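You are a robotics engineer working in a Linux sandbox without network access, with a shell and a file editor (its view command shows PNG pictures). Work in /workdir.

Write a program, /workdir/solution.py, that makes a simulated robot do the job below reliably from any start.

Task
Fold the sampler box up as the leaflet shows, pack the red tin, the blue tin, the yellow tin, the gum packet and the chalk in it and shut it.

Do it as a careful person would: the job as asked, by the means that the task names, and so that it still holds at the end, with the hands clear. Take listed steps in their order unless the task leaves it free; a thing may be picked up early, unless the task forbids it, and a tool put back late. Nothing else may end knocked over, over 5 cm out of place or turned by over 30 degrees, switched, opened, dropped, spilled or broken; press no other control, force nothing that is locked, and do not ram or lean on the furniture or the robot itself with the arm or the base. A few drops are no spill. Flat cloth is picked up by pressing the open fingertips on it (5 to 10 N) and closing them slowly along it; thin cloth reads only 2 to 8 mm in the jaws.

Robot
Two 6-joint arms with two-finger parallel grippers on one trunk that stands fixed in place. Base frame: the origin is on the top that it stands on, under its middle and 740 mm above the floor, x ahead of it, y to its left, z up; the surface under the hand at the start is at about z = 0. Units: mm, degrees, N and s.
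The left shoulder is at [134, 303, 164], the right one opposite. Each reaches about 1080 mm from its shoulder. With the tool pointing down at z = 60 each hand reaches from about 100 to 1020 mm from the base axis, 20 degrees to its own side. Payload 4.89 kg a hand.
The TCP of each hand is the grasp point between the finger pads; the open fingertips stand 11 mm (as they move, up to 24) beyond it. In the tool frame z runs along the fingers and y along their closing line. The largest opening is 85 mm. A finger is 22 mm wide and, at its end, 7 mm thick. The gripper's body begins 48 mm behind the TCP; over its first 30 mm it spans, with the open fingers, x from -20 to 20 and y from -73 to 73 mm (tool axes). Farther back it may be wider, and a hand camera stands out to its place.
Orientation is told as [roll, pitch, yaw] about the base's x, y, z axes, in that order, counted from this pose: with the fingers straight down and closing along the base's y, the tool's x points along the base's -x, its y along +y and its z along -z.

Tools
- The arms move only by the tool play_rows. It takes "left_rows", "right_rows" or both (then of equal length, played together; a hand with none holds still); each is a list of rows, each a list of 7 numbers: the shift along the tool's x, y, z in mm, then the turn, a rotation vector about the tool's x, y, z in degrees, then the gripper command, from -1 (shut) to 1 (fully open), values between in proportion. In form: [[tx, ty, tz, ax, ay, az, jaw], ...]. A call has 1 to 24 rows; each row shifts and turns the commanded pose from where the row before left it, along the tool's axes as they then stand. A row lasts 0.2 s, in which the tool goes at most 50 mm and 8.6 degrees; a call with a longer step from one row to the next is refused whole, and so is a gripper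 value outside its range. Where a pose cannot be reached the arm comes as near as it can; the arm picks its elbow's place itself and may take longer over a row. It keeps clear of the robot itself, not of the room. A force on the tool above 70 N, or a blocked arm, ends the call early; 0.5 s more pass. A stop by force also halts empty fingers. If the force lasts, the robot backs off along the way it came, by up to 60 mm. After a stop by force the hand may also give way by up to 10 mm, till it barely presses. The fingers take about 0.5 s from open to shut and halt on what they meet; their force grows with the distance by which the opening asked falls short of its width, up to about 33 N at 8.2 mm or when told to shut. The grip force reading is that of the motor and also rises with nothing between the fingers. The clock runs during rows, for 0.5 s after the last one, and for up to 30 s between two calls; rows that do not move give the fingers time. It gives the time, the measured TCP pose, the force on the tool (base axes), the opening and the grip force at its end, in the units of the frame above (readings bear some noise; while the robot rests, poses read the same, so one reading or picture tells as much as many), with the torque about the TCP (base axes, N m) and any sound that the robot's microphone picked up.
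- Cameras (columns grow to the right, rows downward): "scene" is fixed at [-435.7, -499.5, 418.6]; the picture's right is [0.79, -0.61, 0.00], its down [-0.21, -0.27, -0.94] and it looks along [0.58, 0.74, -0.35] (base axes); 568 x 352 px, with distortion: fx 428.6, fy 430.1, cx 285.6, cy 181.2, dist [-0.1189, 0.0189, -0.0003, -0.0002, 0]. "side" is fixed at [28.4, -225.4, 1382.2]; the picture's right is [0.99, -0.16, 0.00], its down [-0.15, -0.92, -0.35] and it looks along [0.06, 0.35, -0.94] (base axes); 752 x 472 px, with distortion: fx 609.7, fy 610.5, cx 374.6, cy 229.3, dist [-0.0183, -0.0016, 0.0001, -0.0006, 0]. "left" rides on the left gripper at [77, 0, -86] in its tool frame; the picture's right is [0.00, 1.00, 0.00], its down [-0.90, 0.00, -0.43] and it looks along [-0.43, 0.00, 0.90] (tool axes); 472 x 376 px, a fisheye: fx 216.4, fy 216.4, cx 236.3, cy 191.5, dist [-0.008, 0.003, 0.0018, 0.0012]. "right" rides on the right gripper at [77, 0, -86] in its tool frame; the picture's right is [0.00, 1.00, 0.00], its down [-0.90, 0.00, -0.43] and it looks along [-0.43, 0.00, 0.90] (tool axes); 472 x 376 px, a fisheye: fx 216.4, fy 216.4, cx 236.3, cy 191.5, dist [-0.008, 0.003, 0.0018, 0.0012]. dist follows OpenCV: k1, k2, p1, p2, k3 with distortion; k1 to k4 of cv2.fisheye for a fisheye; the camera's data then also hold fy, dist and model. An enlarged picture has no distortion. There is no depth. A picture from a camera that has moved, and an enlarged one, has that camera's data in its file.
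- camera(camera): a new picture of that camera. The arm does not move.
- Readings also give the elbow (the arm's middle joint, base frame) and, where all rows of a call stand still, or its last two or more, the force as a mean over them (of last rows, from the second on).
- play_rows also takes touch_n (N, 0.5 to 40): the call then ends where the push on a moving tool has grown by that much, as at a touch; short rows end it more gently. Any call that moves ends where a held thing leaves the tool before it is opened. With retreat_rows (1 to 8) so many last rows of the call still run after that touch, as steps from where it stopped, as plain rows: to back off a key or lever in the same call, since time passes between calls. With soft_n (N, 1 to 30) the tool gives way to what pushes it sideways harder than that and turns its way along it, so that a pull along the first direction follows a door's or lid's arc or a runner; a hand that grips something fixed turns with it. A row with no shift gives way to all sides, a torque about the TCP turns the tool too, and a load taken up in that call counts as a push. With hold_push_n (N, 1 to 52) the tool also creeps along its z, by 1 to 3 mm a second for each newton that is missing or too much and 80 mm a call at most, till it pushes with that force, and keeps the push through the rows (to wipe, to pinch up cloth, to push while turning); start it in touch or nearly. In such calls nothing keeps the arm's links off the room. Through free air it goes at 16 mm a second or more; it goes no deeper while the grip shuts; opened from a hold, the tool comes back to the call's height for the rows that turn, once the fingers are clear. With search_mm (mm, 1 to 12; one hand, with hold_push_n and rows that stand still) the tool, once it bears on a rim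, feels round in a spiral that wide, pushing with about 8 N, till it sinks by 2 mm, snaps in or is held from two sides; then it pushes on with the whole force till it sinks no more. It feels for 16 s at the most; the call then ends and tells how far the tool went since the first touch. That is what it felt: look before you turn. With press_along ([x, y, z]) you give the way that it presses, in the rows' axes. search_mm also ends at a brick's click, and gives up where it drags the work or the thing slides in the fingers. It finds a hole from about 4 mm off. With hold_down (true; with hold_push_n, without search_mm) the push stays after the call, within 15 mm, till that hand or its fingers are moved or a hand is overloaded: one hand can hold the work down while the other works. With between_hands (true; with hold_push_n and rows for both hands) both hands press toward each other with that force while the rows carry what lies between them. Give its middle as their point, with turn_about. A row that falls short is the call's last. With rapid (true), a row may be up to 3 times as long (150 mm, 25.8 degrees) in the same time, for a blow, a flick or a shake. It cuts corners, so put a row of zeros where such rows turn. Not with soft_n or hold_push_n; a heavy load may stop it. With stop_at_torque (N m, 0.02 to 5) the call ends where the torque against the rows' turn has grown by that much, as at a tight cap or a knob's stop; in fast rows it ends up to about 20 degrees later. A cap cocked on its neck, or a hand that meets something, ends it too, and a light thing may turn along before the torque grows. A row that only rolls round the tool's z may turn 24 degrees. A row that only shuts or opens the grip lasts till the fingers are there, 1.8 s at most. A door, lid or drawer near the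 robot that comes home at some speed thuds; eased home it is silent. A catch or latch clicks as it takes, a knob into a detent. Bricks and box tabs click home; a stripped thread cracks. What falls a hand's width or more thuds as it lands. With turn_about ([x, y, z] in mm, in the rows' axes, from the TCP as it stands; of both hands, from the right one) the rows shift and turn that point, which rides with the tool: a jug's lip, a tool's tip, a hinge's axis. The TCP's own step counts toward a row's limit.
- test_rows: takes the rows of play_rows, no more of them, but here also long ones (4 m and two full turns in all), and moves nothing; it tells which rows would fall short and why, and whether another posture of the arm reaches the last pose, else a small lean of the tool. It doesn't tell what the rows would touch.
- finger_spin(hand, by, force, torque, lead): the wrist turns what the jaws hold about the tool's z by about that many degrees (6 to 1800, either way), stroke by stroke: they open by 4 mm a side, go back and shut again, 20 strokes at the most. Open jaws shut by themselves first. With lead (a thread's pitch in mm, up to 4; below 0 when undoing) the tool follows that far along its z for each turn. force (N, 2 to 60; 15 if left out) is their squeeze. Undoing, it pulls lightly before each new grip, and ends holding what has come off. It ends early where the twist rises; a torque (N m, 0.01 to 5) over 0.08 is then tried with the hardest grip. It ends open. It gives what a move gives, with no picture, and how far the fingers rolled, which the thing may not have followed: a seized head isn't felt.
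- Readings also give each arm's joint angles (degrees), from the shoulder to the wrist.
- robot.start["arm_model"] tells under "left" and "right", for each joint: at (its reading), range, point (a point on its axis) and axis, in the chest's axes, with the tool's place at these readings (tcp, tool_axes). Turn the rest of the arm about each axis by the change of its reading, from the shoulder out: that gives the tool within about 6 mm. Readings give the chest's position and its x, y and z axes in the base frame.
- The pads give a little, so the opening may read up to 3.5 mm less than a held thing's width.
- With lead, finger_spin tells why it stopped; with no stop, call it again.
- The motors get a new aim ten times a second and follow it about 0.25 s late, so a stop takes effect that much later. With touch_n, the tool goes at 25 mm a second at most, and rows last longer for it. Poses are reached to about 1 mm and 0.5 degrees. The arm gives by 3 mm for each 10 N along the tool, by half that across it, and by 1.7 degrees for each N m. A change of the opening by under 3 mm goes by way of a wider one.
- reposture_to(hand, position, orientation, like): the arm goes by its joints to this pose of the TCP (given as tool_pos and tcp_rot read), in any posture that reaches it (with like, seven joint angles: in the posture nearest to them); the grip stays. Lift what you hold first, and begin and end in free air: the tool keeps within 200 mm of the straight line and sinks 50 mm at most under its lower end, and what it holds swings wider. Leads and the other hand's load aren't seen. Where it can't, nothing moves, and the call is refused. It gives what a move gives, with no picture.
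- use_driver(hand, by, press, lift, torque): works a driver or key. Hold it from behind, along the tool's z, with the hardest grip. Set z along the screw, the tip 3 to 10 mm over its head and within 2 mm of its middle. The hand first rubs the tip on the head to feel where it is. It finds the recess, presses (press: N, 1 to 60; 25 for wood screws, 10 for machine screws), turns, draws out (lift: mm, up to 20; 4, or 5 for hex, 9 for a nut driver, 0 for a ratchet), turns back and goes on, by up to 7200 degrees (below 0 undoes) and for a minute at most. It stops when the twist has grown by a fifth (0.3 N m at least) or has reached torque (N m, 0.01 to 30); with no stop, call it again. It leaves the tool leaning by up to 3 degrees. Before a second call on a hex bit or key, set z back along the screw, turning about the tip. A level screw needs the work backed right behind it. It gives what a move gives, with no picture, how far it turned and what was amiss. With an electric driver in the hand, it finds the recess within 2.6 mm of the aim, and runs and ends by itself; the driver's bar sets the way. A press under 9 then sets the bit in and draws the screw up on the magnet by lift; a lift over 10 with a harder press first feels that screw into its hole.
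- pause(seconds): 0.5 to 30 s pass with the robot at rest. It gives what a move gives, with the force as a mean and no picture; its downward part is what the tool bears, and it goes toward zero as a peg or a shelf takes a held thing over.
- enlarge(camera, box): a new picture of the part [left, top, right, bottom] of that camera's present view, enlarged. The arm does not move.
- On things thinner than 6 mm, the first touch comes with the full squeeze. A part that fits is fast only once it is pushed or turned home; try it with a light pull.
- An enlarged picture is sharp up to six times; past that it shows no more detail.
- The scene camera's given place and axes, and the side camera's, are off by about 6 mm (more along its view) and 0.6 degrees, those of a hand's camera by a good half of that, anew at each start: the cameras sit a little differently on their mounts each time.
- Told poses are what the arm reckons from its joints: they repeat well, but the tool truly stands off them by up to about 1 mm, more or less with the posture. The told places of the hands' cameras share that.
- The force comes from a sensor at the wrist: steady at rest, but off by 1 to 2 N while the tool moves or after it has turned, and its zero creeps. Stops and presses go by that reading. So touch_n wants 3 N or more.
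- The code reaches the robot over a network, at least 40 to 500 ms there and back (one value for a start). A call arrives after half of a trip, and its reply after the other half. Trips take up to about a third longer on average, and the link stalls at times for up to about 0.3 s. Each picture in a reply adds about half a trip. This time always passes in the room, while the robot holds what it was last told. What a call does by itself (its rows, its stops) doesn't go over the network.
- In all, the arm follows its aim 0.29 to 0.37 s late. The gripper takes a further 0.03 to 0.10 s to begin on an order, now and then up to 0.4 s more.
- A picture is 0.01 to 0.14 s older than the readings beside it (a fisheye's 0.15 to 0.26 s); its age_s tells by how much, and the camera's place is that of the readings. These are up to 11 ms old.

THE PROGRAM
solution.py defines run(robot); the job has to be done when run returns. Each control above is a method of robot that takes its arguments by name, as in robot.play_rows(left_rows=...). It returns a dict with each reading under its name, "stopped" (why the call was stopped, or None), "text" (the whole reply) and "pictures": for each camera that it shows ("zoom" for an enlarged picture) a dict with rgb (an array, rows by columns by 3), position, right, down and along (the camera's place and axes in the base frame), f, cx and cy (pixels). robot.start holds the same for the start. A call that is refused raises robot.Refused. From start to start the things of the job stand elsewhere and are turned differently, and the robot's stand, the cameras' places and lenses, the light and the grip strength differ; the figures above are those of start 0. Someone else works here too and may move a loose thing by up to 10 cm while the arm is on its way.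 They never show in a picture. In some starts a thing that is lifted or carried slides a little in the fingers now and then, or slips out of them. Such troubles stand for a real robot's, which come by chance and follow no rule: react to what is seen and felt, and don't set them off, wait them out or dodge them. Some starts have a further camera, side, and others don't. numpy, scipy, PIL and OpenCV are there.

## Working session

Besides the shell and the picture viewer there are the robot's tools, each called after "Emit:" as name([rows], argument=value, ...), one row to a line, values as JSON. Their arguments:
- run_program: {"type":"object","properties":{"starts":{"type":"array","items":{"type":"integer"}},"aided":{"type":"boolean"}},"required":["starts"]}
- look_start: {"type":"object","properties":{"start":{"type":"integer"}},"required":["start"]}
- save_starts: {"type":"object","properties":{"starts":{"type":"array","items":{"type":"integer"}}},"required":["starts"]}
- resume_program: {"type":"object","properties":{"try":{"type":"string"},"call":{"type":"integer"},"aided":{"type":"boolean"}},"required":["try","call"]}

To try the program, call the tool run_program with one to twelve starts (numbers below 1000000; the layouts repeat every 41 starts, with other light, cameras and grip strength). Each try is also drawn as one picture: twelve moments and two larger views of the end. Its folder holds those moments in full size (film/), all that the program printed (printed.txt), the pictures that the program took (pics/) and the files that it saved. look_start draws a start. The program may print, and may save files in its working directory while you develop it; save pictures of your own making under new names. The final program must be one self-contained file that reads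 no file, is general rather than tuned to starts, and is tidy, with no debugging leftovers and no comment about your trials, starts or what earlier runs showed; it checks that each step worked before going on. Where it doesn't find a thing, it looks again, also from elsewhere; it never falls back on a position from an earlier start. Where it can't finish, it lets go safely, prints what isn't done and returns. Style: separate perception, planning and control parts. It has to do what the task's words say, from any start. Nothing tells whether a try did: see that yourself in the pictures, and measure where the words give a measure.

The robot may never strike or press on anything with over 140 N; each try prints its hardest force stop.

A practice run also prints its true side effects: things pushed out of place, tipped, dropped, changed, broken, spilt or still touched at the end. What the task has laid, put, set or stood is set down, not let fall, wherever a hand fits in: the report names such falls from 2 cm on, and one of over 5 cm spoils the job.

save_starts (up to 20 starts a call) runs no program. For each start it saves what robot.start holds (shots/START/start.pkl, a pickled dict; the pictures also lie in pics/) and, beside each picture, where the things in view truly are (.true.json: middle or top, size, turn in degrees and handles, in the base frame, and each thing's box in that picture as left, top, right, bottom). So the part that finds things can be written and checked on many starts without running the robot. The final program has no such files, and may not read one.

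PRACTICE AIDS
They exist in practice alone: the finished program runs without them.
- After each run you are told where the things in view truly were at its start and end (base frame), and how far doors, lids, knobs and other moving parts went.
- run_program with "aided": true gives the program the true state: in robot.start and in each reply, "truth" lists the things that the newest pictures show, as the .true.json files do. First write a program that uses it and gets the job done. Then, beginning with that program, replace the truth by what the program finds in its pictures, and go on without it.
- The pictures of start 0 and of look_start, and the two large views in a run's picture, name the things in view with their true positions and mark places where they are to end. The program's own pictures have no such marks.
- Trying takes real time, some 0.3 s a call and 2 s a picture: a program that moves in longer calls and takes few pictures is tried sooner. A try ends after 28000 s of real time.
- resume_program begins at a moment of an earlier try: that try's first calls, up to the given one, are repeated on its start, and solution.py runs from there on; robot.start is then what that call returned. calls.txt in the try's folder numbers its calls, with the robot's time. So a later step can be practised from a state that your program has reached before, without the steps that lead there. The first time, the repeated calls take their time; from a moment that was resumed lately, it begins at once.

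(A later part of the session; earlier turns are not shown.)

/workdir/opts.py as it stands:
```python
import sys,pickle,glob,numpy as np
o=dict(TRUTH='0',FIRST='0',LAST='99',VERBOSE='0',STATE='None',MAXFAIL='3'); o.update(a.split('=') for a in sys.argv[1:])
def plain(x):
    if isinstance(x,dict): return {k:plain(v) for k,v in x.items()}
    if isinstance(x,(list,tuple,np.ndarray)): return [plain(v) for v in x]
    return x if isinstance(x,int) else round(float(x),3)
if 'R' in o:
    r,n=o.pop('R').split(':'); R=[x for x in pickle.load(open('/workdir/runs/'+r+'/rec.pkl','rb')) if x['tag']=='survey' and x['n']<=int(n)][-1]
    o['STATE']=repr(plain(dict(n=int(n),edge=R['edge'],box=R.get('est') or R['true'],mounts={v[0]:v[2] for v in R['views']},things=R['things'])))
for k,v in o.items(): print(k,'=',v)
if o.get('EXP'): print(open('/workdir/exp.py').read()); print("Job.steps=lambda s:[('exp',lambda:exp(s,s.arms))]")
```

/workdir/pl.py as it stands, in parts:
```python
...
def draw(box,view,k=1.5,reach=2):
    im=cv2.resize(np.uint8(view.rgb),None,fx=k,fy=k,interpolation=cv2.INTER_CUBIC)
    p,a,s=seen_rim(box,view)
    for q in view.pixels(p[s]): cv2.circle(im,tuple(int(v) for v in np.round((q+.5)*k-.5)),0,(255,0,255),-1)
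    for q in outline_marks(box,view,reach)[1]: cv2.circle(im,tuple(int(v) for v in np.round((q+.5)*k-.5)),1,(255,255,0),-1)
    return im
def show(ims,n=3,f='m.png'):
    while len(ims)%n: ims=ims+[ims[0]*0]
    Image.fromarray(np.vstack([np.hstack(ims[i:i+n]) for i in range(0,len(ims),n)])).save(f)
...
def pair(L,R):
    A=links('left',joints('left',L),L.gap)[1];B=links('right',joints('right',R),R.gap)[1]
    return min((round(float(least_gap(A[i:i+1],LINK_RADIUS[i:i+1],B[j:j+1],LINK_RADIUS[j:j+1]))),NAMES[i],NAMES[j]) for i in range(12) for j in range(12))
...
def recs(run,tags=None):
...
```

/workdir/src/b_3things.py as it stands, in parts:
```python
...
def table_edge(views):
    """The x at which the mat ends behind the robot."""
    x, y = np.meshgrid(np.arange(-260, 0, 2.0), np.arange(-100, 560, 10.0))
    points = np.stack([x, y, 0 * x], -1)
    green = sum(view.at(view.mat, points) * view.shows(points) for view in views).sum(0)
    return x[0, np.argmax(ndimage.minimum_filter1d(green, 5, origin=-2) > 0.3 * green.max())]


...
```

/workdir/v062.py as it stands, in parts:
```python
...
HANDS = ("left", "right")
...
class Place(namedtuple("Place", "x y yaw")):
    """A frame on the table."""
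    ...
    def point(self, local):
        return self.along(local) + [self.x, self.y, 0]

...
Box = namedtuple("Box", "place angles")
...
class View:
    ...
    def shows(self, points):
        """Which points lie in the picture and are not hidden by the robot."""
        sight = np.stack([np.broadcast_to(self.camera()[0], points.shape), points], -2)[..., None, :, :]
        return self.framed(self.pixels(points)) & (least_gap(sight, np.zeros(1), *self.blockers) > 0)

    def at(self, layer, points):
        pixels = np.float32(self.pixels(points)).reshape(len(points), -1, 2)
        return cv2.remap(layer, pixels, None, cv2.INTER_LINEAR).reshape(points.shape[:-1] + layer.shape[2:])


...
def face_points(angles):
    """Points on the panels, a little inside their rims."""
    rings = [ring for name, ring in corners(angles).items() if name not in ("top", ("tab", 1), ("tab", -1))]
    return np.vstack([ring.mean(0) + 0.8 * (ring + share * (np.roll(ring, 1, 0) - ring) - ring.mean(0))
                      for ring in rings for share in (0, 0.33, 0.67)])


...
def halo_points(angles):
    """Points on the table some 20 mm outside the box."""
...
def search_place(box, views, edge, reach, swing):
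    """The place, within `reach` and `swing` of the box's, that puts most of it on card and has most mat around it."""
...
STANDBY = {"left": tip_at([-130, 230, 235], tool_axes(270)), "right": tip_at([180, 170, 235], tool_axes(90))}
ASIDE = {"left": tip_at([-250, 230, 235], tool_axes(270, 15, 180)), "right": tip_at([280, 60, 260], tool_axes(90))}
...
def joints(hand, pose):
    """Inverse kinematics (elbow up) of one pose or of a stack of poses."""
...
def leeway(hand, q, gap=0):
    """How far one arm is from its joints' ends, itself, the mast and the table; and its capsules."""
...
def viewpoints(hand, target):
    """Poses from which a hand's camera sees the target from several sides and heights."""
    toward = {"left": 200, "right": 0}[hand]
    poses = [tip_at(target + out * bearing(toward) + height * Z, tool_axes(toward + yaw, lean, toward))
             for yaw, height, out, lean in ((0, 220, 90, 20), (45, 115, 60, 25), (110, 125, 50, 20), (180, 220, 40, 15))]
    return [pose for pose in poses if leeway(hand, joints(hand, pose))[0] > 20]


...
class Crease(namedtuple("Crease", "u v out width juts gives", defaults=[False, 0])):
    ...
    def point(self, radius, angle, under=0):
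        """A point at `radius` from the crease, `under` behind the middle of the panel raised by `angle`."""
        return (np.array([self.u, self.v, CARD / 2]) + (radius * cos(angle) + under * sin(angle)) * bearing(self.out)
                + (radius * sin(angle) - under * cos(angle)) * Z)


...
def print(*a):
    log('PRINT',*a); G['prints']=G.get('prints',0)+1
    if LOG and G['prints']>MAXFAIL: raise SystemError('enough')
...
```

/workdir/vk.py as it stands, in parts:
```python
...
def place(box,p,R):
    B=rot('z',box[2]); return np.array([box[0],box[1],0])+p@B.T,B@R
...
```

```bash
cd /workdir; cat src/b_1model* src/b_2see*; ls runs/062_start86 runs/062_start86/pics; cat runs/062_start86/*.txt | head -60 | cut -c1-220
```

```text
# ----------------------------------------------------------------------------
# The box: its cut, in a frame with u across the base and v toward the front
# ----------------------------------------------------------------------------

CARD = 3.0
# A panel hangs on its parent by a crease through `hinge` and lies toward the bearing `out` of it.
Panel = namedtuple("Panel", "parent hinge out outline")
# Where the base lies, and the angle of each crease that is not flat.
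Box = namedtuple("Box", "place angles")


def mirrored(half):
    return half + [(-u, v) for u, v in half[::-1]]


def cut():
    panels = {
        "base": Panel(None, None, None, mirrored([(81.3, -81.8), (81.3, 81.8)])),
        "front": Panel("base", (0, 81.8), 90, mirrored([(82.7, 81.8), (82.7, 130.7)])),
        "top": Panel("front", (0, 130.7), 90, mirrored([(82.7, 130.7), (82.7, 136.6)])),
        "inner": Panel("top", (0, 136.6), 90, mirrored([(78, 136.6), (75.5, 182)])),
        "back": Panel("base", (0, -81.8), 270, mirrored([(81.3, -130.6), (81.3, -81.8)])),
        "lid": Panel("back", (0, -130.6), 270, mirrored([(77.4, -283.1), (77.4, -130.6)])),
        "flap": Panel("lid", (0, -283.1), 270, mirrored([(60, -321), (72, -283.1)])),
    }
    for s in (1, -1):
        def on_side(outline):
            return [(s * u, v) for u, v in outline[::s]]
        panels["side", s] = Panel("base", (s * 81.3, 0), 90 - 90 * s,
                                  on_side([(81.3, -78.3), (129, -78.3), (129, 78.3), (81.3, 78.3)]))
        panels["ear", s, 1] = Panel(("side", s), (0, 78.3), 90,
                                    on_side([(84.8, 78.3), (127.3, 78.3), (127.3, 118), (117.5, 137.8), (84.8, 137.8)]))
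        panels["ear", s, -1] = Panel(("side", s), (0, -78.3), 270,
                                     on_side([(84.8, -133), (117.5, -133), (127.3, -113), (127.3, -78.3), (84.8, -78.3)]))
        panels["tab", s] = Panel("inner", (0, 182), 90, on_side([(27, 182), (62, 182), (62, 185), (27, 185)]))
        panels["wing", s] = Panel("lid", (s * 77.4, 0), 90 - 90 * s,
                                  on_side([(77.4, -273), (115, -258), (115, -178), (102, -153), (86, -138), (77.4, -135.5)]))
    return panels


PANELS = cut()


def frames(angles):
    """For each panel the turn and shift that take it from the flat blank to the box with these crease angles."""
    found = {"base": (np.eye(3), np.zeros(3))}
    for name, panel in PANELS.items():
        if panel.parent:
            axes, shift = found[panel.parent]
            fold, hinge = turn(bearing(panel.out - 90), angles.get(name, 0)), np.array([*panel.hinge, CARD / 2])
            found[name] = (axes @ fold, axes @ (hinge - fold @ hinge) + shift)
    return found


def corners(angles):
    """The corners of each panel's middle plane."""
    return {name: np.c_[PANELS[name].outline, np.full(len(PANELS[name].outline), CARD / 2)] @ axes.T + shift
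            for name, (axes, shift) in frames(angles).items()}


def standing(angles, height):
    """The panels that reach above a height."""
    return [name for name, ring in corners(angles).items() if ring[:, 2].max() > height]


def skeleton(angles, names):
    """Edges and diagonals of some panels, as segments to keep clear of."""
    return np.array([[ring[i], ring[i - skip]] for name, ring in corners(angles).items() if name in names
                     for skip in (1, 2) for i in range(len(ring) if skip == 1 else 2)])


# ----------------------------------------------------------------------------
# Perception: the box
# ----------------------------------------------------------------------------

MOUNT_SPREAD = np.array([3, 3, 3, 0.4, 0.4, 0.4])
MAT_REDNESS, MAT_YELLOWNESS = -0.26, 0.125


def morphed(mask, operation, size):
    return cv2.morphologyEx(np.uint8(mask), operation, np.ones((size, size))) > 0


def shades(rgb):
    """Redness, yellowness and lightness, on scales of logarithms so that the first two do not change in a shadow."""
    red, green, blue = np.moveaxis(np.log(cv2.GaussianBlur(rgb, (0, 0), 0.8) + 6), -1, 0)
    return red - green, green - blue, (red + green + blue) / 3


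def without_cast(rgb):
    """Take out the colour cast of light and camera by the mat, which is the greenest wide patch in any picture."""
    redness, yellowness, light = shades(rgb)
    greenness = cv2.blur(yellowness - redness, (5, 5))
    greenness[(greenness > 0.7) | (light < 3.3)] = -1
    mat = np.abs(greenness - np.percentile(ndimage.minimum_filter(greenness, 7), 99, method="nearest")) < 0.1
    seen = np.maximum(np.median(rgb[mat], axis=0), 1)
    return np.float32(rgb * ((seen[1] + 6) * np.exp([MAT_REDNESS, 0, -MAT_YELLOWNESS]) - 6) / seen)


class View:
    """A picture of a hand's fisheye. `mount` corrects the camera's told place; `blockers` are capsules in the way."""

    def __init__(self, hand, picture, mount, blockers):
        self.hand, self.picture, self.mount, self.blockers = hand, picture, mount, blockers
        self.rgb = without_cast(np.asarray(picture["rgb"], np.float32))
        self.redness, self.yellowness, self.light = shades(self.rgb)
        self.mat = np.float32((self.redness < -0.12) & (self.yellowness > 0))
        self.card = np.float32((self.redness > 0.03) & (self.yellowness > 0.08))
        self.light -= (self.light * self.mat).sum() / max(self.mat.sum(), 1)

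    def camera(self, mount=None):
        mount = self.mount if mount is None else mount
        axes = np.array([self.picture[key] for key in ("right", "down", "along")], float)
        return self.picture["position"] + mount[:3] @ axes, turn(mount[3:], 1) @ axes

    def pixels(self, points, mount=None):
        (eye, axes), lens = self.camera(mount), self.picture
        local = (points - eye) @ axes.T
        radius = np.hypot(local[..., 0], local[..., 1]) + 1e-9
        angle = np.arctan2(radius, local[..., 2])
        scale = angle * np.polyval([*lens["dist"][::-1], 1], angle ** 2) / radius
        return local[..., :2] * scale[..., None] * [lens["f"], lens["fy"]] + [lens["cx"], lens["cy"]]

    def on_level(self, pixels, z):
        """Where the rays of these pixels meet a level plane."""
        (eye, axes), lens = self.camera(), self.picture
        bent = (np.asarray(pixels, float) - [lens["cx"], lens["cy"]]) / [lens["f"], lens["fy"]]
        radius = np.linalg.norm(bent, axis=-1, keepdims=True) + 1e-9
        angle = radius / np.polyval([*lens["dist"][::-1], 1], radius ** 2)
        rays = np.concatenate([bent / radius * np.sin(angle), np.cos(angle)], -1) @ axes
        return eye + rays * (z - eye[2]) / np.minimum(rays[..., 2:], -1e-3)

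    def framed(self, pixels):
        rows, columns = self.light.shape
        return ((pixels > 3).all(-1) & (pixels < [columns - 4, rows - 4]).all(-1)
                & (np.linalg.norm(pixels - [self.picture["cx"], self.picture["cy"]], axis=-1) < 0.48 * columns))

    def shows(self, points):
        """Which points lie in the picture and are not hidden by the robot."""
        sight = np.stack([np.broadcast_to(self.camera()[0], points.shape), points], -2)[..., None, :, :]
        return self.framed(self.pixels(points)) & (least_gap(sight, np.zeros(1), *self.blockers) > 0)

    def at(self, layer, points):
        pixels = np.float32(self.pixels(points)).reshape(len(points), -1, 2)
        return cv2.remap(layer, pixels, None, cv2.INTER_LINEAR).reshape(points.shape[:-1] + layer.shape[2:])


def rim_of(outline):
    """Points along the edges of both faces of a panel, and the edges' directions."""
    ring = np.c_[outline, np.zeros(len(outline))]
    rim = [(a + (b - a) * (i + 0.5) / count + z * Z, (b - a) / np.linalg.norm(b - a))
           for a, b in zip(ring, np.roll(ring, -1, 0)) for count in [int(np.linalg.norm(b - a) / 6)]
           for i in range(count) for z in (0, CARD)]
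    return np.array(rim).transpose(1, 0, 2)


RIMS = {name: rim_of(panel.outline) for name, panel in PANELS.items()}
RIM_PANEL = np.concatenate([np.full(rim.shape[1], i) for i, rim in enumerate(RIMS.values())])


def rim_points(box):
    return box.place.point(np.vstack([RIMS[name][0] @ axes.T + shift for name, (axes, shift) in frames(box.angles).items()]))


def first_hit(box, eye, points):
    """At what share of the way from the eye to each point the ray first meets card."""
    eye, points = box.place.local(eye), box.place.local(points)
    nearest = np.full(points.shape[:-1], np.inf)
    for name, (axes, shift) in frames(box.angles).items():
        ring = np.c_[PANELS[name].outline, np.zeros(len(PANELS[name].outline))]
        faces = np.vstack([np.cross(np.roll(ring, -1, 0) - ring, Z), Z, -Z])
        ahead = np.r_[dot(faces[:-2], ring), CARD, 0] - faces @ ((eye - shift) @ axes)
        closing = (points - eye) @ axes @ faces.T + 1e-12
        enters = np.where(closing < 0, ahead / closing, 0).max(-1)
        leaves = np.where(closing > 0, ahead / closing, np.inf).min(-1)
        nearest = np.minimum(nearest, np.where(enters < leaves, enters, np.inf))
    return nearest


def seen_rim(box, view):
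    """The rim points, the directions across their edges as the camera sees them, and which of them it shows."""
    eye, points = view.camera()[0], rim_points(box)
    along = box.place.along(np.vstack([RIMS[name][1] @ axes.T for name, (axes, _) in frames(box.angles).items()]))
    across = np.cross(along, points - eye)
    across /= np.linalg.norm(across, axis=-1, keepdims=True)
    middles = box.place.point([ring.mean(0) for ring in corners(box.angles).values()])
    across *= np.sign(dot(across, points - middles[RIM_PANEL]))[:, None]
    return points, across, view.shows(points) & (first_hit(box, eye, points) > 0.998)


def outline_marks(box, view, reach):
    """Where card gives way to the mat within `reach` of the box's expected outline.

    Gives the numbers of the rim points, the pixels found for them, and the outline's normals in the picture.
    """
    points, across, shown = seen_rim(box, view)
    beyond = points[:, None] + across[:, None] * np.array([0.1, 2.5, 5])[:, None]
    index = np.flatnonzero(shown & np.isinf(first_hit(box, view.camera()[0], beyond)).all(1))
    if not len(index):
        return index, np.zeros((0, 2)), np.zeros((0, 2))
    centre = view.pixels(points[index])
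    normal = view.pixels(points[index] + across[index]) - centre
    scale = np.linalg.norm(normal, axis=-1, keepdims=True)
    normal /= scale
    steps, flank = np.arange(-40, 40.1, 0.5), 6
    lines = np.float32(centre[:, None] + normal[:, None] * steps[:, None])
    card, mat, rgb = (cv2.remap(layer, lines, None, cv2.INTER_LINEAR) for layer in (view.card, view.mat, view.rgb))
    brown = rgb[..., 0] - rgb[..., 1]
    fall = -ndimage.gaussian_filter1d(brown, 2, order=1)
    fitting = (np.roll(card, flank, 1) * np.roll(mat, -flank, 1) > 0.5) & (np.abs(steps) < np.minimum(reach * scale + 1, 35))
    worth = fall * fitting * view.framed(lines) * (1 - np.abs(steps) / 80)
    row, best = np.arange(len(index))[:, None], worth.argmax(1)[:, None]
    window = brown[row, np.clip(best + np.arange(-flank - 1, flank + 2), 0, len(steps) - 1)]
    inner, outer = window[:, :3].mean(1), window[:, -3:].mean(1)
    share = (window[:, 3:-3].mean(1) - outer) / np.maximum(inner - outer, 1)
    offset = steps[best[:, 0]] + (share - 0.5) * (2 * flank - 3) * 0.5
    found = worth.max(1) > 0.3
    return index[found], (centre + normal * offset[:, None])[found], normal[found]


def fit_outline(box, views, free=(), reaches=(9, 4, 2), calibrate=False):
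    """Move the box, its `free` creases and perhaps the cameras' mounts until the outline lies on that in the views.

    Gives the box and the number of marks that agree with it.
    """
    free = list(free)
    hands = sorted({view.hand for view in views}) if calibrate else []
    first = np.r_[box.place, [box.angles.get(name, 0) for name in free], np.zeros(6 * len(hands))]
    spread = np.r_[4, 4, 2, np.full(len(free), 3), np.tile(MOUNT_SPREAD, len(hands))]

    def unpack(x):
        return (Box(Place(*x[:3]), {**box.angles, **dict(zip(free, x[3:]))}),
                dict(zip(hands, x[3 + len(free):].reshape(-1, 6))))

    def misses(x):
        trial, mounts = unpack(x)
        points = rim_points(trial)
        return np.concatenate([dot(view.pixels(points[index], mounts.get(view.hand)) - pixels, normal)
                               for view, (index, pixels, normal) in zip(views, marks)])

    x = first
    for reach in reaches:
        marks = [outline_marks(unpack(x)[0], view, reach) for view in views]
        for _ in range(3):
            weight = (1 + (misses(x) / (0.3 * reach)) ** 2) ** -0.5
            x = optimize.least_squares(lambda y: np.r_[weight * misses(y), (y - first) / spread], x,
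                                       x_scale=spread, max_nfev=4).x
        for view in views:
            view.mount = unpack(x)[1].get(view.hand, view.mount)
    return unpack(x)[0], int((np.abs(misses(x)) < 1.5).sum())


def face_points(angles):
    """Points on the panels, a little inside their rims."""
    rings = [ring for name, ring in corners(angles).items() if name not in ("top", ("tab", 1), ("tab", -1))]
    return np.vstack([ring.mean(0) + 0.8 * (ring + share * (np.roll(ring, 1, 0) - ring) - ring.mean(0))
                      for ring in rings for share in (0, 0.33, 0.67)])


def bare_share(box, views):
    """How much of where the box is expected shows the mat instead."""
    points = box.place.point(face_points(box.angles))
    bare = np.concatenate([view.at(view.mat, points)[view.shows(points)] for view in views])
    return bare.sum() / max(len(bare), 10)


def halo_points(angles):
    """Points on the table some 20 mm outside the box."""
    shadow = np.zeros((80, 80), np.uint8)
    for ring in corners(angles).values():
        cv2.fillConvexPoly(shadow, np.int32(ring[:, 1::-1] / 10 + 40.5), 1)
    halo = np.argwhere(morphed(shadow, cv2.MORPH_DILATE, 5) & ~morphed(shadow, cv2.MORPH_DILATE, 3))[::3]
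    return np.c_[10.0 * (halo - 40), np.zeros(len(halo))]


def search_place(box, views, edge, reach, swing):
    """The place, within `reach` and `swing` of the box's, that puts most of it on card and has most mat around it."""
    grid = np.arange(-reach, reach + 1, 10.0)
    spots = np.stack(np.meshgrid(grid + box.place.x, grid + box.place.y, 0), -1).reshape(-1, 1, 3)
    faces, halo = face_points(box.angles), halo_points(box.angles)
    for_card, for_mat = np.repeat([[1, -4], [-0.5, 2]], [len(faces), len(halo)], 0).T
    best = (-np.inf, box.place)
    for yaw in np.arange(-swing, swing + 1, 4.0) + box.place.yaw:
        points = spots + Place(0, 0, yaw).along(np.vstack([faces, halo]))
        card, mat = np.moveaxis(sum(view.at(np.dstack([view.card, view.mat]), points) for view in views), -1, 0)
        worth = (card * (points[..., 0] > edge)) @ for_card + mat @ for_mat
        best = max(best, (worth.max(), Place(*spots[worth.argmax(), 0, :2], yaw)))
    return box._replace(place=best[1])


def hanging_on(name):
    return [name] + [lower for child, panel in PANELS.items() if panel.parent == name for lower in hanging_on(child)]


def edge_evidence(box, views, names):
    """How clearly the views show edges where these panels have theirs, less what shows mat in their place."""
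    mine = np.isin(RIM_PANEL, [list(PANELS).index(name) for name in names])
    evidence = []
    for view in views:
        points, across, shown = seen_rim(box, view)
        pixel = np.linalg.norm(points - view.camera()[0], axis=-1, keepdims=True) / view.picture["f"]
        flanks = points[:, None] + (across * pixel)[:, None] * np.array([-1.2, 1.2])[:, None]
        step = np.hypot(np.diff(view.at(view.light, flanks)), 1.5 * np.diff(view.at(view.redness, flanks)))[:, 0]
        bare = view.at(view.mat, points - 3 * across * pixel) * np.isfinite(first_hit(box, view.camera()[0], points - 6 * across * pixel))
        evidence.append((np.minimum(step / 0.15, 1) - 0.25 - bare)[shown & mine])
    return np.concatenate(evidence).sum()


def search_angles(box, views, trials):
    """The crease angles, out of these trials, that the views bear out best."""
    names = list({lower for trial in trials for name in trial for lower in hanging_on(name)})
    return max((box._replace(angles={**box.angles, **trial}) for trial in trials),
               key=lambda trial: edge_evidence(trial, views, names))


def relocate(box, views, edge, trials):
    """Bring what is believed of the box up to date. `trials` holds angles to try for the creases in doubt."""
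    def bent(guess):
        return search_angles(guess, views, trials) if trials else guess

    def refined(guess):
        guess = bent(fit_outline(guess, views, reaches=(14, 7, 3))[0])
        return fit_outline(guess, views, guess.angles, reaches=(4, 2))

    found, marks = refined(box)
    if edge_evidence(found, views, PANELS) < 200 or bare_share(found, views) > 0.06 or found.place.offset(box.place) > 12:
        rivals = [refined(guess) for guess in (bent(box), search_place(box, views, edge, 130, 44))]
        found, marks = max((found, marks), *rivals, key=lambda fit: edge_evidence(fit[0], views, PANELS))
    if marks < 25:
        raise Trouble("the box is not to be seen")
    return found


def has_moved(box, views):
    found, marks = fit_outline(box, views, reaches=(9, 4))
    return found.place.offset(box.place) > 8 or marks < 12 or bare_share(box, views) > 0.12


runs/062_start86:
calls.txt
film
film.png
log.txt
pics
printed.txt
rec.pkl
solution.py

runs/062_start86/pics:
000_left.json
000_left.png
000_right.json
000_right.png
000_scene.json
000_scene.png
000_side.json
000_side.png
006_left.json
006_left.png
007_right.json
007_right.png
013_right.json
013_right.png
1 1.4 s play_rows
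2 6.6 s play_rows
3 10.0 s play_rows
4 11.2 s pause
5 11.5 s camera
6 11.8 s camera
7 16.8 s play_rows
8 20.2 s play_rows
9 21.4 s pause
10 21.6 s camera
11 23.5 s play_rows
12 27.0 s play_rows
0 STEP find the blank t=0
10 PRINT Gave up: there is no free way for the hands. Not done: find the blank; find the things; fold up the sides and their ears; lock the front wall; crease the lid; pack the red tin; pack the blue tin; pack the yellow
12 dz
12 END t=27 real 33
```

```bash
cd /workdir; cat src/dbg.py; cat dry.py | head -80; cat mk.sh
```

```text
# ---- debugging harness
import sys, builtins, time, pickle, traceback
np.set_printoptions(suppress=True,precision=1,linewidth=200)
LOG=[]; REC=[]; G={'shown':{}}
def log(*a):
    if LOG: builtins.print(G['spy'].n,*a,file=open('log.txt','a'))
    else: builtins.print(G['spy'].n,*a)
def print(*a):
    log('PRINT',*a); G['prints']=G.get('prints',0)+1
    if LOG and G['prints']>MAXFAIL: raise SystemError('enough')
KEY={'front wall':'front','wall top':'top','inner wall':'inner','back wall':'back','lid':'lid','lid flap':'flap'}
for w_,s_ in(('left',1),('right',-1)): KEY.update({w_+' side':('side',s_),w_+' lid wing':('wing',s_),w_+' front ear':('ear',s_,1),w_+' back ear':('ear',s_,-1)})
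def short(k): return k if isinstance(k,str) else k[0][0]+''.join('+-'[i<0] for i in k[1:])
class Spy:
    def __init__(s,r): s.r=r; s.start=r.start; s.Refused=r.Refused; s.A={}; s.n=0; s.T={}; s.items=[]; s.place=None; s.note(r.start); s.box()
    def note(s,r):
        for t in r.get('truth') or []:
            n=t['name']
            if n=='sampler box': s.T['base']=t
            elif n[12:] in KEY: s.T[KEY[n[12:]]]=t; s.A[KEY[n[12:]]]=t['now']
            elif n in('tin','chalk','gum packet'): s.items.append(t)
    def box(s):
        if 'base' in s.T: t=s.T['base']; s.place=Place(*t['centre'][:2],wrap(t['yaw']-180)); s.tilt=t['tilt']
        if s.place is None: return None
        F=frames(s.A); K=[k for k in s.T if k!='base' and (isinstance(k,str) or k[0]=='side')]
        L=[F[PANELS[k].parent][0]@[*PANELS[k].hinge,1.5]+F[PANELS[k].parent][1] for k in K]; W=[s.T[k]['pivot'] for k in K]
        if 'base' in s.T: L.append([0,0,1.5]); W.append(s.T['base']['centre'])
        if len(L)>1: s.place=Place(*optimize.least_squares(lambda x:np.r_[(Place(*x).point(L)-W)[:,:2].ravel(),(x[2]-s.place.yaw)*('base' in s.T)],s.place).x)
        return Box(s.place,{k:v for k,v in s.A.items() if abs(v)>2})
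    def __getattr__(s,k):
        def f(**kw):
            r=getattr(s.r,k)(**kw); s.n+=1; s.last=r
            if k=='camera': s.note(r); r['pictures'][kw['camera']]['n']=s.n
            elif k=='play_rows':
                s.T={}; s.items=[]
                if (r.get('stopped') and kw.get('touch_n')!=5 and 'left the tool' not in r['stopped']) or r.get('heard'): log('  !!',str(r.get('stopped'))[:70],r.get('heard'),*[np.array(r[h+'_ft_force']) for h in HANDS if h+'_rows' in kw])
            return r
        return f
def record(tag,views,**kw):
    REC.append(dict(tag=tag,n=G['spy'].n,views=[(v.hand,v.picture.get('n'),v.mount,v.blockers) for v in views],**{k:(tuple(v[0]),v[1]) if isinstance(v,Box) else v for k,v in kw.items()}))
def diff(est,true):
    if est is None: return 'NONE'
    if true is None: return diff(est,est).split('|')[0]
    new={k:v for k,v in true.angles.items() if abs(v-G.setdefault('shown',{}).get(k,0))>2.5}; G['shown'].update(new)
    bad={k:est.angles.get(k,0)-true.angles.get(k,0) for k in PANELS if k in G['spy'].T}
    return f"{np.array(true.place)} "+' '.join(f'{short(k)}={v:.0f}' for k,v in new.items())+f" | err {np.array(est.place)-true.place} "+' '.join(f'{short(k)}:{v:.0f}' for k,v in bad.items() if abs(v)>3)
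_relocate=relocate
def relocate(box,views,edge,ranges):
    true=G['spy'].box(); t=time.process_time(); j=G['job']
    record('survey',views,prior=box,edge=edge,ranges=ranges,true=true,things={k:tuple(v) for k,v in j.things.items()})
    if TRUTH: log('S',diff(box,true)); return Box(true.place,{**{k:0 for k in box.angles},**true.angles})
    try: est=_relocate(box,views,edge,ranges)
    except Trouble: log('S LOST',diff(box,true)); raise
    REC[-1]['est']=(tuple(est.place),est.angles); log('S',diff(est,true),f'{time.process_time()-t:.0f}s'); return est
def hook(cls,name):
    def deco(f):
        old=getattr(cls,name); setattr(cls,name,lambda *a,**k:f(old,*a,**k))
    return deco
@hook(Eyes,'look')
def _(old,s,*a): G['views']=old(s,*a); return G['views']
@hook(Job,'__init__')
def _(old,s,robot):
    old(s,robot); G['job']=s
    if STATE:
        s.edge=STATE['edge']; s.box=Box(Place(*STATE['box'][0]),STATE['box'][1]); s.believe(); s.eyes.mounts={h:np.array(m) for h,m in STATE['mounts'].items()}
        s.things={k:Sighting(np.array(v[0]),v[1]) for k,v in STATE['things'].items()}; s.slots=slots_for(s.things); s.homes=dict(s.things); s.board=board_under(s.things.values()); robot.n=STATE["n"]; robot.A=dict(s.box.angles); robot.place=s.box.place
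        if s.box.angles.get('inner',0)>80: s.arms.sounds='click'
@hook(Job,'steps')
def _(old,s):
    def w(n,f): return n,lambda:(log('STEP',n,'t=%.0f'%s.arms.reading['clock']),f())
    return [w(*x) for x in old(s)[FIRST:LAST]]
@hook(Job,'glance')
def _(old,s):
    try: old(s)
    except Trouble:
        log('  GLANCE says moved',G['spy'].box() and round(G['spy'].place.offset(s.box.place)))
        if not TRUTH: raise
    finally: true=G['spy'].box(); record('glance',G['views'],prior=s.box,true=true)
    if TRUTH and true.place.offset(s.box.place)>8: raise Trouble('truth: moved')
@hook(Job,'find_blank')
def _(old,s):
    V=[]; look=s.eyes.look; s.eyes.look=lambda *a:(lambda v:(V.extend(v),v)[1])(look(*a))
    try: old(s)
    finally: del s.eyes.look; true=G['spy'].box(); record('blank',V,true=true)
    log('BLANK',diff(s.box,true),'edge',s.edge,*s.eyes.mounts.values())
    if TRUTH: s.box=true
_find=find_thing
def find_thing(view,kind,place):
    r=_find(view,kind,place); name=[k for k in THINGS if THINGS[k] is kind][0]; C=[t for t in G['spy'].items if t['name'] in name]
    ring=np.array([15*bearing(a)+9*Z for a in range(0,360,20)]); true=None
    for t in C:
        if 'tin' not in name or view.at(np.float32(kind.colour(view)),ring+t['centre']).mean()>.25: true=Sighting(np.array([*t['centre'][:2],t['foot_top_z'][0]],float),t['yaw'])
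    record('thing',[view],name=name,place=tuple(place),item=true and tuple(true),found=r and tuple(r),prior=G['job'].box)
    if r and true:
        e=np.r_[r.foot-true.foot,wrap(r.yaw-true.yaw,180)*('tin' not in name)]
        if np.abs(e).max()>5 and not TRUTH: log('  thing',name,r.foot,'askew'*bool(r.askew),'err',e)
    return true if TRUTH else r
_lies=lies_there
def lies_there(view,kind,s):
    r=_lies(view,kind,s); record('lies',[view],name=[k for k in THINGS if THINGS[k] is kind][0],s=tuple(s),r=r); return r
@hook(Arms,'press')
def _(old,s,hand,d,n,reach):
    p=s.aim[hand].p; r=old(s,hand,d,n,reach)
    if VERBOSE or (not r and n>2): log('   press',hand[0],n,'went %.1f'%np.linalg.norm(s.aim[hand].p-p),'F',s.force(hand),r)
    return r
@hook(Arms,'together')
def _(old,s,courses,*a,**k):
    try: old(s,courses,*a,**k)
    except Trouble as t:
        if 'not reached' in str(t):
            log('  SHORT',*courses,G['spy'].last['text'][:260].replace('\n',' '))
            for h in HANDS: log('     q',h,s.reading[h+'_joint angles'],joints(h,s.measured(h)))
        raise
@hook(Arms,'bide')
def _(old,s,hand,n):
    F=np.linalg.norm(s.force(hand)); t=s.reading['clock']; old(s,hand,n)
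    if F>10: log('   bide %.0fN %.0fs'%(F,s.reading['clock']-t))
@hook(Arms,'follow')
def _(old,s,hand,poses,*a,**k):
    old(s,hand,poses,*a,**k)
    if a==(4,) and not k and sys._getframe(2).f_code.co_name=='lift_panel': G.setdefault('dz',[]).append(round(s.measured(hand).p[2]-poses[0].p[2],1))
_pff=place_for_front
def place_for_front(edge,board):
    p=_pff(edge,board); m=box_room(p.point([[0,0,0]]),p.along([[-7,211,5],[7,211,5]]),board)[0]
    if (m<2 or p.x<20) and not G.get('pff'): G['pff']=1; log('   front room %.0f at x=%d'%(m,p.x))
    return p
_ease=easing_stroke
def easing_stroke(): log('   ease',G['job'].arms.measured('right').gap); return _ease()
_route=box_route
def box_route(box,goal,things):
    R=_route(box,goal,things); P=panel_points(box.angles); m=[box_room(p.point([[0,0,0]]),p.along(P),things)[0] for p in R]; i=np.argmin(m)
    if m[i]<3 or VERBOSE: log('   route room %.0f at'%m[i],np.array(R[i]),'x',min(p.x for p in R),max(p.x for p in R))
    return R
_roomiest=roomiest
def roomiest(*a):
    r=_roomiest(*a)
    if r[0]<18: log('   room',a[1],round(r[0]))
    return r
def say(h,tag=''):
    arms=G['job'].arms; place=G['job'].box.place; m=arms.measured(h); B=turn(Z,place.yaw)
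    log('  ',tag,h[0],'tip',place.local(m.p+m.R[:,2]*tip_reach(m.gap)),'err',(m.p-arms.aim[h].p)@B,'F',arms.force(h)@B,'gap',m.gap)
def tru(cams=HANDS):
    for c in cams: G['spy'].camera(camera=c)
    b=G['spy'].box(); log('  T',diff(b,b).split('|')[0])
_run=run
def run(robot):
    LOG.append(1); G['spy']=spy=Spy(robot); t=time.time()
    try: _run(spy)
    except SystemError: pass
    except Exception: log(traceback.format_exc()[-900:])
    log('dz',*G.get('dz',[])); log('END t=%.0f real %.0f'%(G['job'].arms.reading['clock'],time.time()-t)); pickle.dump(REC,open('rec.pkl','wb'))
import sys,pickle,json,glob
exec(compile(open('solution.py').read(),'solution.py','exec'))
class Mock:
    class Refused(Exception): pass
    def __init__(s,n):
        s.start=pickle.load(open(f'shots/{n}/start.pkl','rb')); s.start['truth']=sum((json.load(open(f))['things'] for f in glob.glob(f'shots/{n}/pics/*.true.json')),[])
        s.d=dict(s.start); s.n=0; s.rows=0
    def play_rows(s,**kw):
        d=s.d; w=(99,); s.n+=1
        for i in range(len(kw.get('left_rows') or kw.get('right_rows'))):
            C={}; s.rows+=1
            for h in HANDS:
                p=np.array(d[h+'_tool_pos']);R=Rotation.from_euler('xyz',d[h+'_tcp_rot'],degrees=True).as_matrix()@FINGERS_DOWN
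                if h+'_rows' in kw:
                    r=kw[h+'_rows'][i]; assert np.linalg.norm(r[:3])<=50 and np.linalg.norm(r[3:6])<=8.6
                    p=p+R@r[:3]; R=R@Rotation.from_rotvec(r[3:6],degrees=True).as_matrix(); d[h+'_finger_gap']=(r[6]+1)*42.5
                    if d[h+'_finger_gap']<1 and h=='right': d[h+'_finger_gap']=G.get('w',0)
                d[h+'_tool_pos']=p; d[h+'_tcp_rot']=Rotation.from_matrix(R@FINGERS_DOWN).as_euler('xyz',degrees=True)
                m,C[h]=leeway(h,joints(h,Pose(p,R,0)),d[h+'_finger_gap']); w=min(w,(round(m),h))
            w=min(w,(round(between_arms(*C.values())),'both'))
        if w[0]<13: log('TIGHT',w,[f.name for f in traceback.extract_stack() if f.name in vars(Job) and f.name not in('until','fold')][-2:])
        d['text']='';d['stopped']=None; return dict(d)
    def __getattr__(s,k): return lambda **kw: dict(s.d)
def fb(s):
    s.box=G['spy'].box(); s.edge=-52 if n in(7,11,16,21,29,30) else -150 if n==37 else -100; s.arms.bring(**STANDBY)
    for hand in HANDS:
        V=viewpoints(hand,s.box.place.point([0,0,0]))
        if len(V)<3: log('viewpoints',hand,len(V))
        for pose in V: s.arms.bring(**{**ASIDE,hand:pose})
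def lf(s,names):
    if not s.things:
        I=list({tuple(t['centre']):t for t in m.start['truth'] if t['name'] in('tin','chalk','gum packet')}.values())
        for k in THINGS:
            t=([t for t in I if t['name'] in k] or [dict(centre=[310,250],yaw=90)])[0]; I=[x for x in I if x is not t]; s.things[k]=Sighting(np.array([*t['centre'][:2],9.]),t['yaw'])
        for p in lookouts([],s.box.place): s.arms.bring(right=p)
    else: s.arms.bring(right=next(lookouts([s.things[list(names)[0]].foot],s.box.place)))
Job.find_blank=fb; Job.look_for=lf; Job.glance=lambda s:None; Eyes.look=lambda s,*a:[None]; relocate=lambda b,*a:b
find_thing=lambda v,kind,p:Sighting(*[G['job'].things[k] for k in THINGS if THINGS[k] is kind][0])
lies_there=lambda *a:True
def pr(s,*a): s.sounds='click'; return True
Arms.press=pr
for nm,w in(("carry",lambda *a:5),("hover_over",lambda k:THINGS[k].width),('roll_front',lambda:9),('survey',lambda *a:0)):
    hook(Job,nm)(lambda old,s,*a,w=w:(G.update(w=w(*a)),old(s,*a))[1])
_log=log; log=lambda *a:None if a[0]=='STEP' else _log(*a)
for n in map(int,sys.argv[1:]):
    m=Mock(n); G['spy']=Spy(m); t=time.time()
    if G['spy'].place is None: continue
    _run(G['spy']); builtins.print('== start',n,'calls',m.n,'rows',m.rows,'cpu %.0f'%(time.time()-t))
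#!/bin/sh
# mk.sh [TRUTH=1] [FIRST=n] [LAST=n] [VERBOSE=1] [R=run:call]
cd /workdir/src; cat a_geom.py b_*.py c_plan.py c_strokes.py d_ctrl.py e_job.py > ../clean.py
python3 ../opts.py "$@" > main.py; cat ../clean.py dbg.py main.py > ../solution.py
```

```bash
cd /workdir; export OMP_NUM_THREADS=1; cat > t.py <<'E'
exec(open('pl.py').read())
r=next(recs((62,86),['blank'])); V=r['V']()
print(r['true'], len(V))
edge=table_edge(V[:2]); bh=Box(Place(*(STANDBY["left"].p + STANDBY["right"].p)[:2] / 2, 0), {})
box=search_place(bh,V[:2],edge,200,60); print(edge,box)
for hand in HANDS:
    P=viewpoints(hand,box.place.point([0,0,0])); print(hand,len(P))
    for p in P:
        print('  ',p.p,leeway(hand,joints(hand,p))[0], pair(*( (p,ASIDE['right']) if hand=='left' else (ASIDE['left'],p))))
show([draw(box,v,1) for v in V])
E
python3 t.py; cat src/b_3things.py | head -40
```

```text
None 3
-104.0 Box(place=Place(x=np.float64(85.0), y=np.float64(380.0), yaw=np.float64(-4.0)), angles={})
left 0
right 4
   [183.  380.  241.9] 55.97057932183162 (35, 'base', 'f1')
   [154.9 380.  136.1] 53.20612687624984 (-7, 'base', 'kn')
   [143.  380.  146.9] 47.50770730922875 (-11, 'base', 'f1')
   [131.  380.  242.5] 44.11911764670225 (-8, 'base', 'f2')
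# ----------------------------------------------------------------------------
# Perception: the table's edge and the things to pack
# ----------------------------------------------------------------------------

THING_HEIGHT, BOARD_HEIGHT = 18, 9


def white(view, darkest=-0.1):
    return (np.abs(view.redness) < 0.05) & (np.abs(view.yellowness) < 0.07) & (view.light > darkest)


def red(view):
    return (view.redness > 0.4) & (view.yellowness < 0.17)


def blue(view):
    return (view.yellowness < -0.06) & (view.yellowness + view.redness < -0.14)


def yellow(view):
    return view.yellowness - 0.8 * np.abs(view.redness) > 0.3


def pale(view):
    """What is white, even in a shadow, and is not the label on a tin."""
    tins = morphed(morphed(red(view) | yellow(view) | (view.yellowness < -0.25), cv2.MORPH_OPEN, 3), cv2.MORPH_DILATE, 3)
    return white(view, -0.45) & ~morphed(tins, cv2.MORPH_CLOSE, 11)


def green(view):
    """What is green but is not the mat, which has one colour over wide stretches."""
    like_mat = cv2.blur(np.hypot(view.redness - MAT_REDNESS, view.yellowness - MAT_YELLOWNESS), (3, 3)) < 0.055
    mat = morphed(morphed(like_mat, cv2.MORPH_OPEN, 11), cv2.MORPH_DILATE, 5)
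    return (view.redness < -0.045) & (view.yellowness > -0.04) & ~mat


def lettering(view):
    """How strongly each pixel shows white print on green."""
    ink = cv2.morphologyEx(view.light, cv2.MORPH_TOPHAT, np.ones((11, 11)))
    return np.float32(np.minimum(ink, 0.4) * morphed(view.mat, cv2.MORPH_CLOSE, 13))
```

View /workdir/m.png

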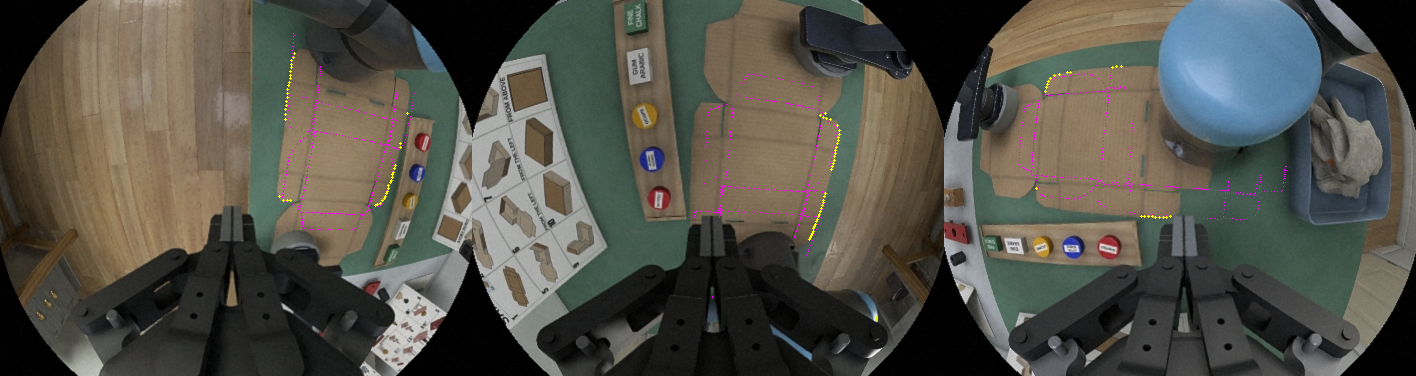

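```bash
cd /workdir; export OMP_NUM_THREADS=1; cat > t.py <<'E'
exec(open('pl.py').read())
r=next(recs((62,86),['blank'])); V=r['V']()
edge=table_edge(V[:2]); bh=Box(Place(*(STANDBY["left"].p + STANDBY["right"].p)[:2] / 2, 0), {})
b=search_place(bh,V[:2],edge,90,60); print(b)
faces, halo = face_points({}), halo_points({})
print(len(faces),len(halo))
for pl in (b.place,Place(85,380,-4)):
  for v in V[:2]:
    out=[]
    for P in (faces,halo):
        p=pl.point(P); out+= [(v.at(v.card,p)*(p[:,0]>edge)).sum(), v.at(v.mat,p).sum(), v.shows(p).sum()]
    print(np.array(pl),np.array(out))
show([draw(b,v,1) for v in V]+[np.uint8(np.dstack([v.card,v.mat,0*v.mat])*255) for v in V])
E
python3 t.py
```

```text
Box(place=Place(x=np.float64(85.0), y=np.float64(250.0), yaw=np.float64(-4.0)), angles={})
192 59
[ 85. 250.  -4.] [117.   31.5 144.    9.5  31.   29. ]
[ 85. 250.  -4.] [145.4   0.  137.    4.   30.   29. ]
[ 85 380  -4] [114.9   6.1 118.    8.9  17.2  27. ]
[ 85 380  -4] [106.2   1.6 114.   10.   21.4  31. ]
```

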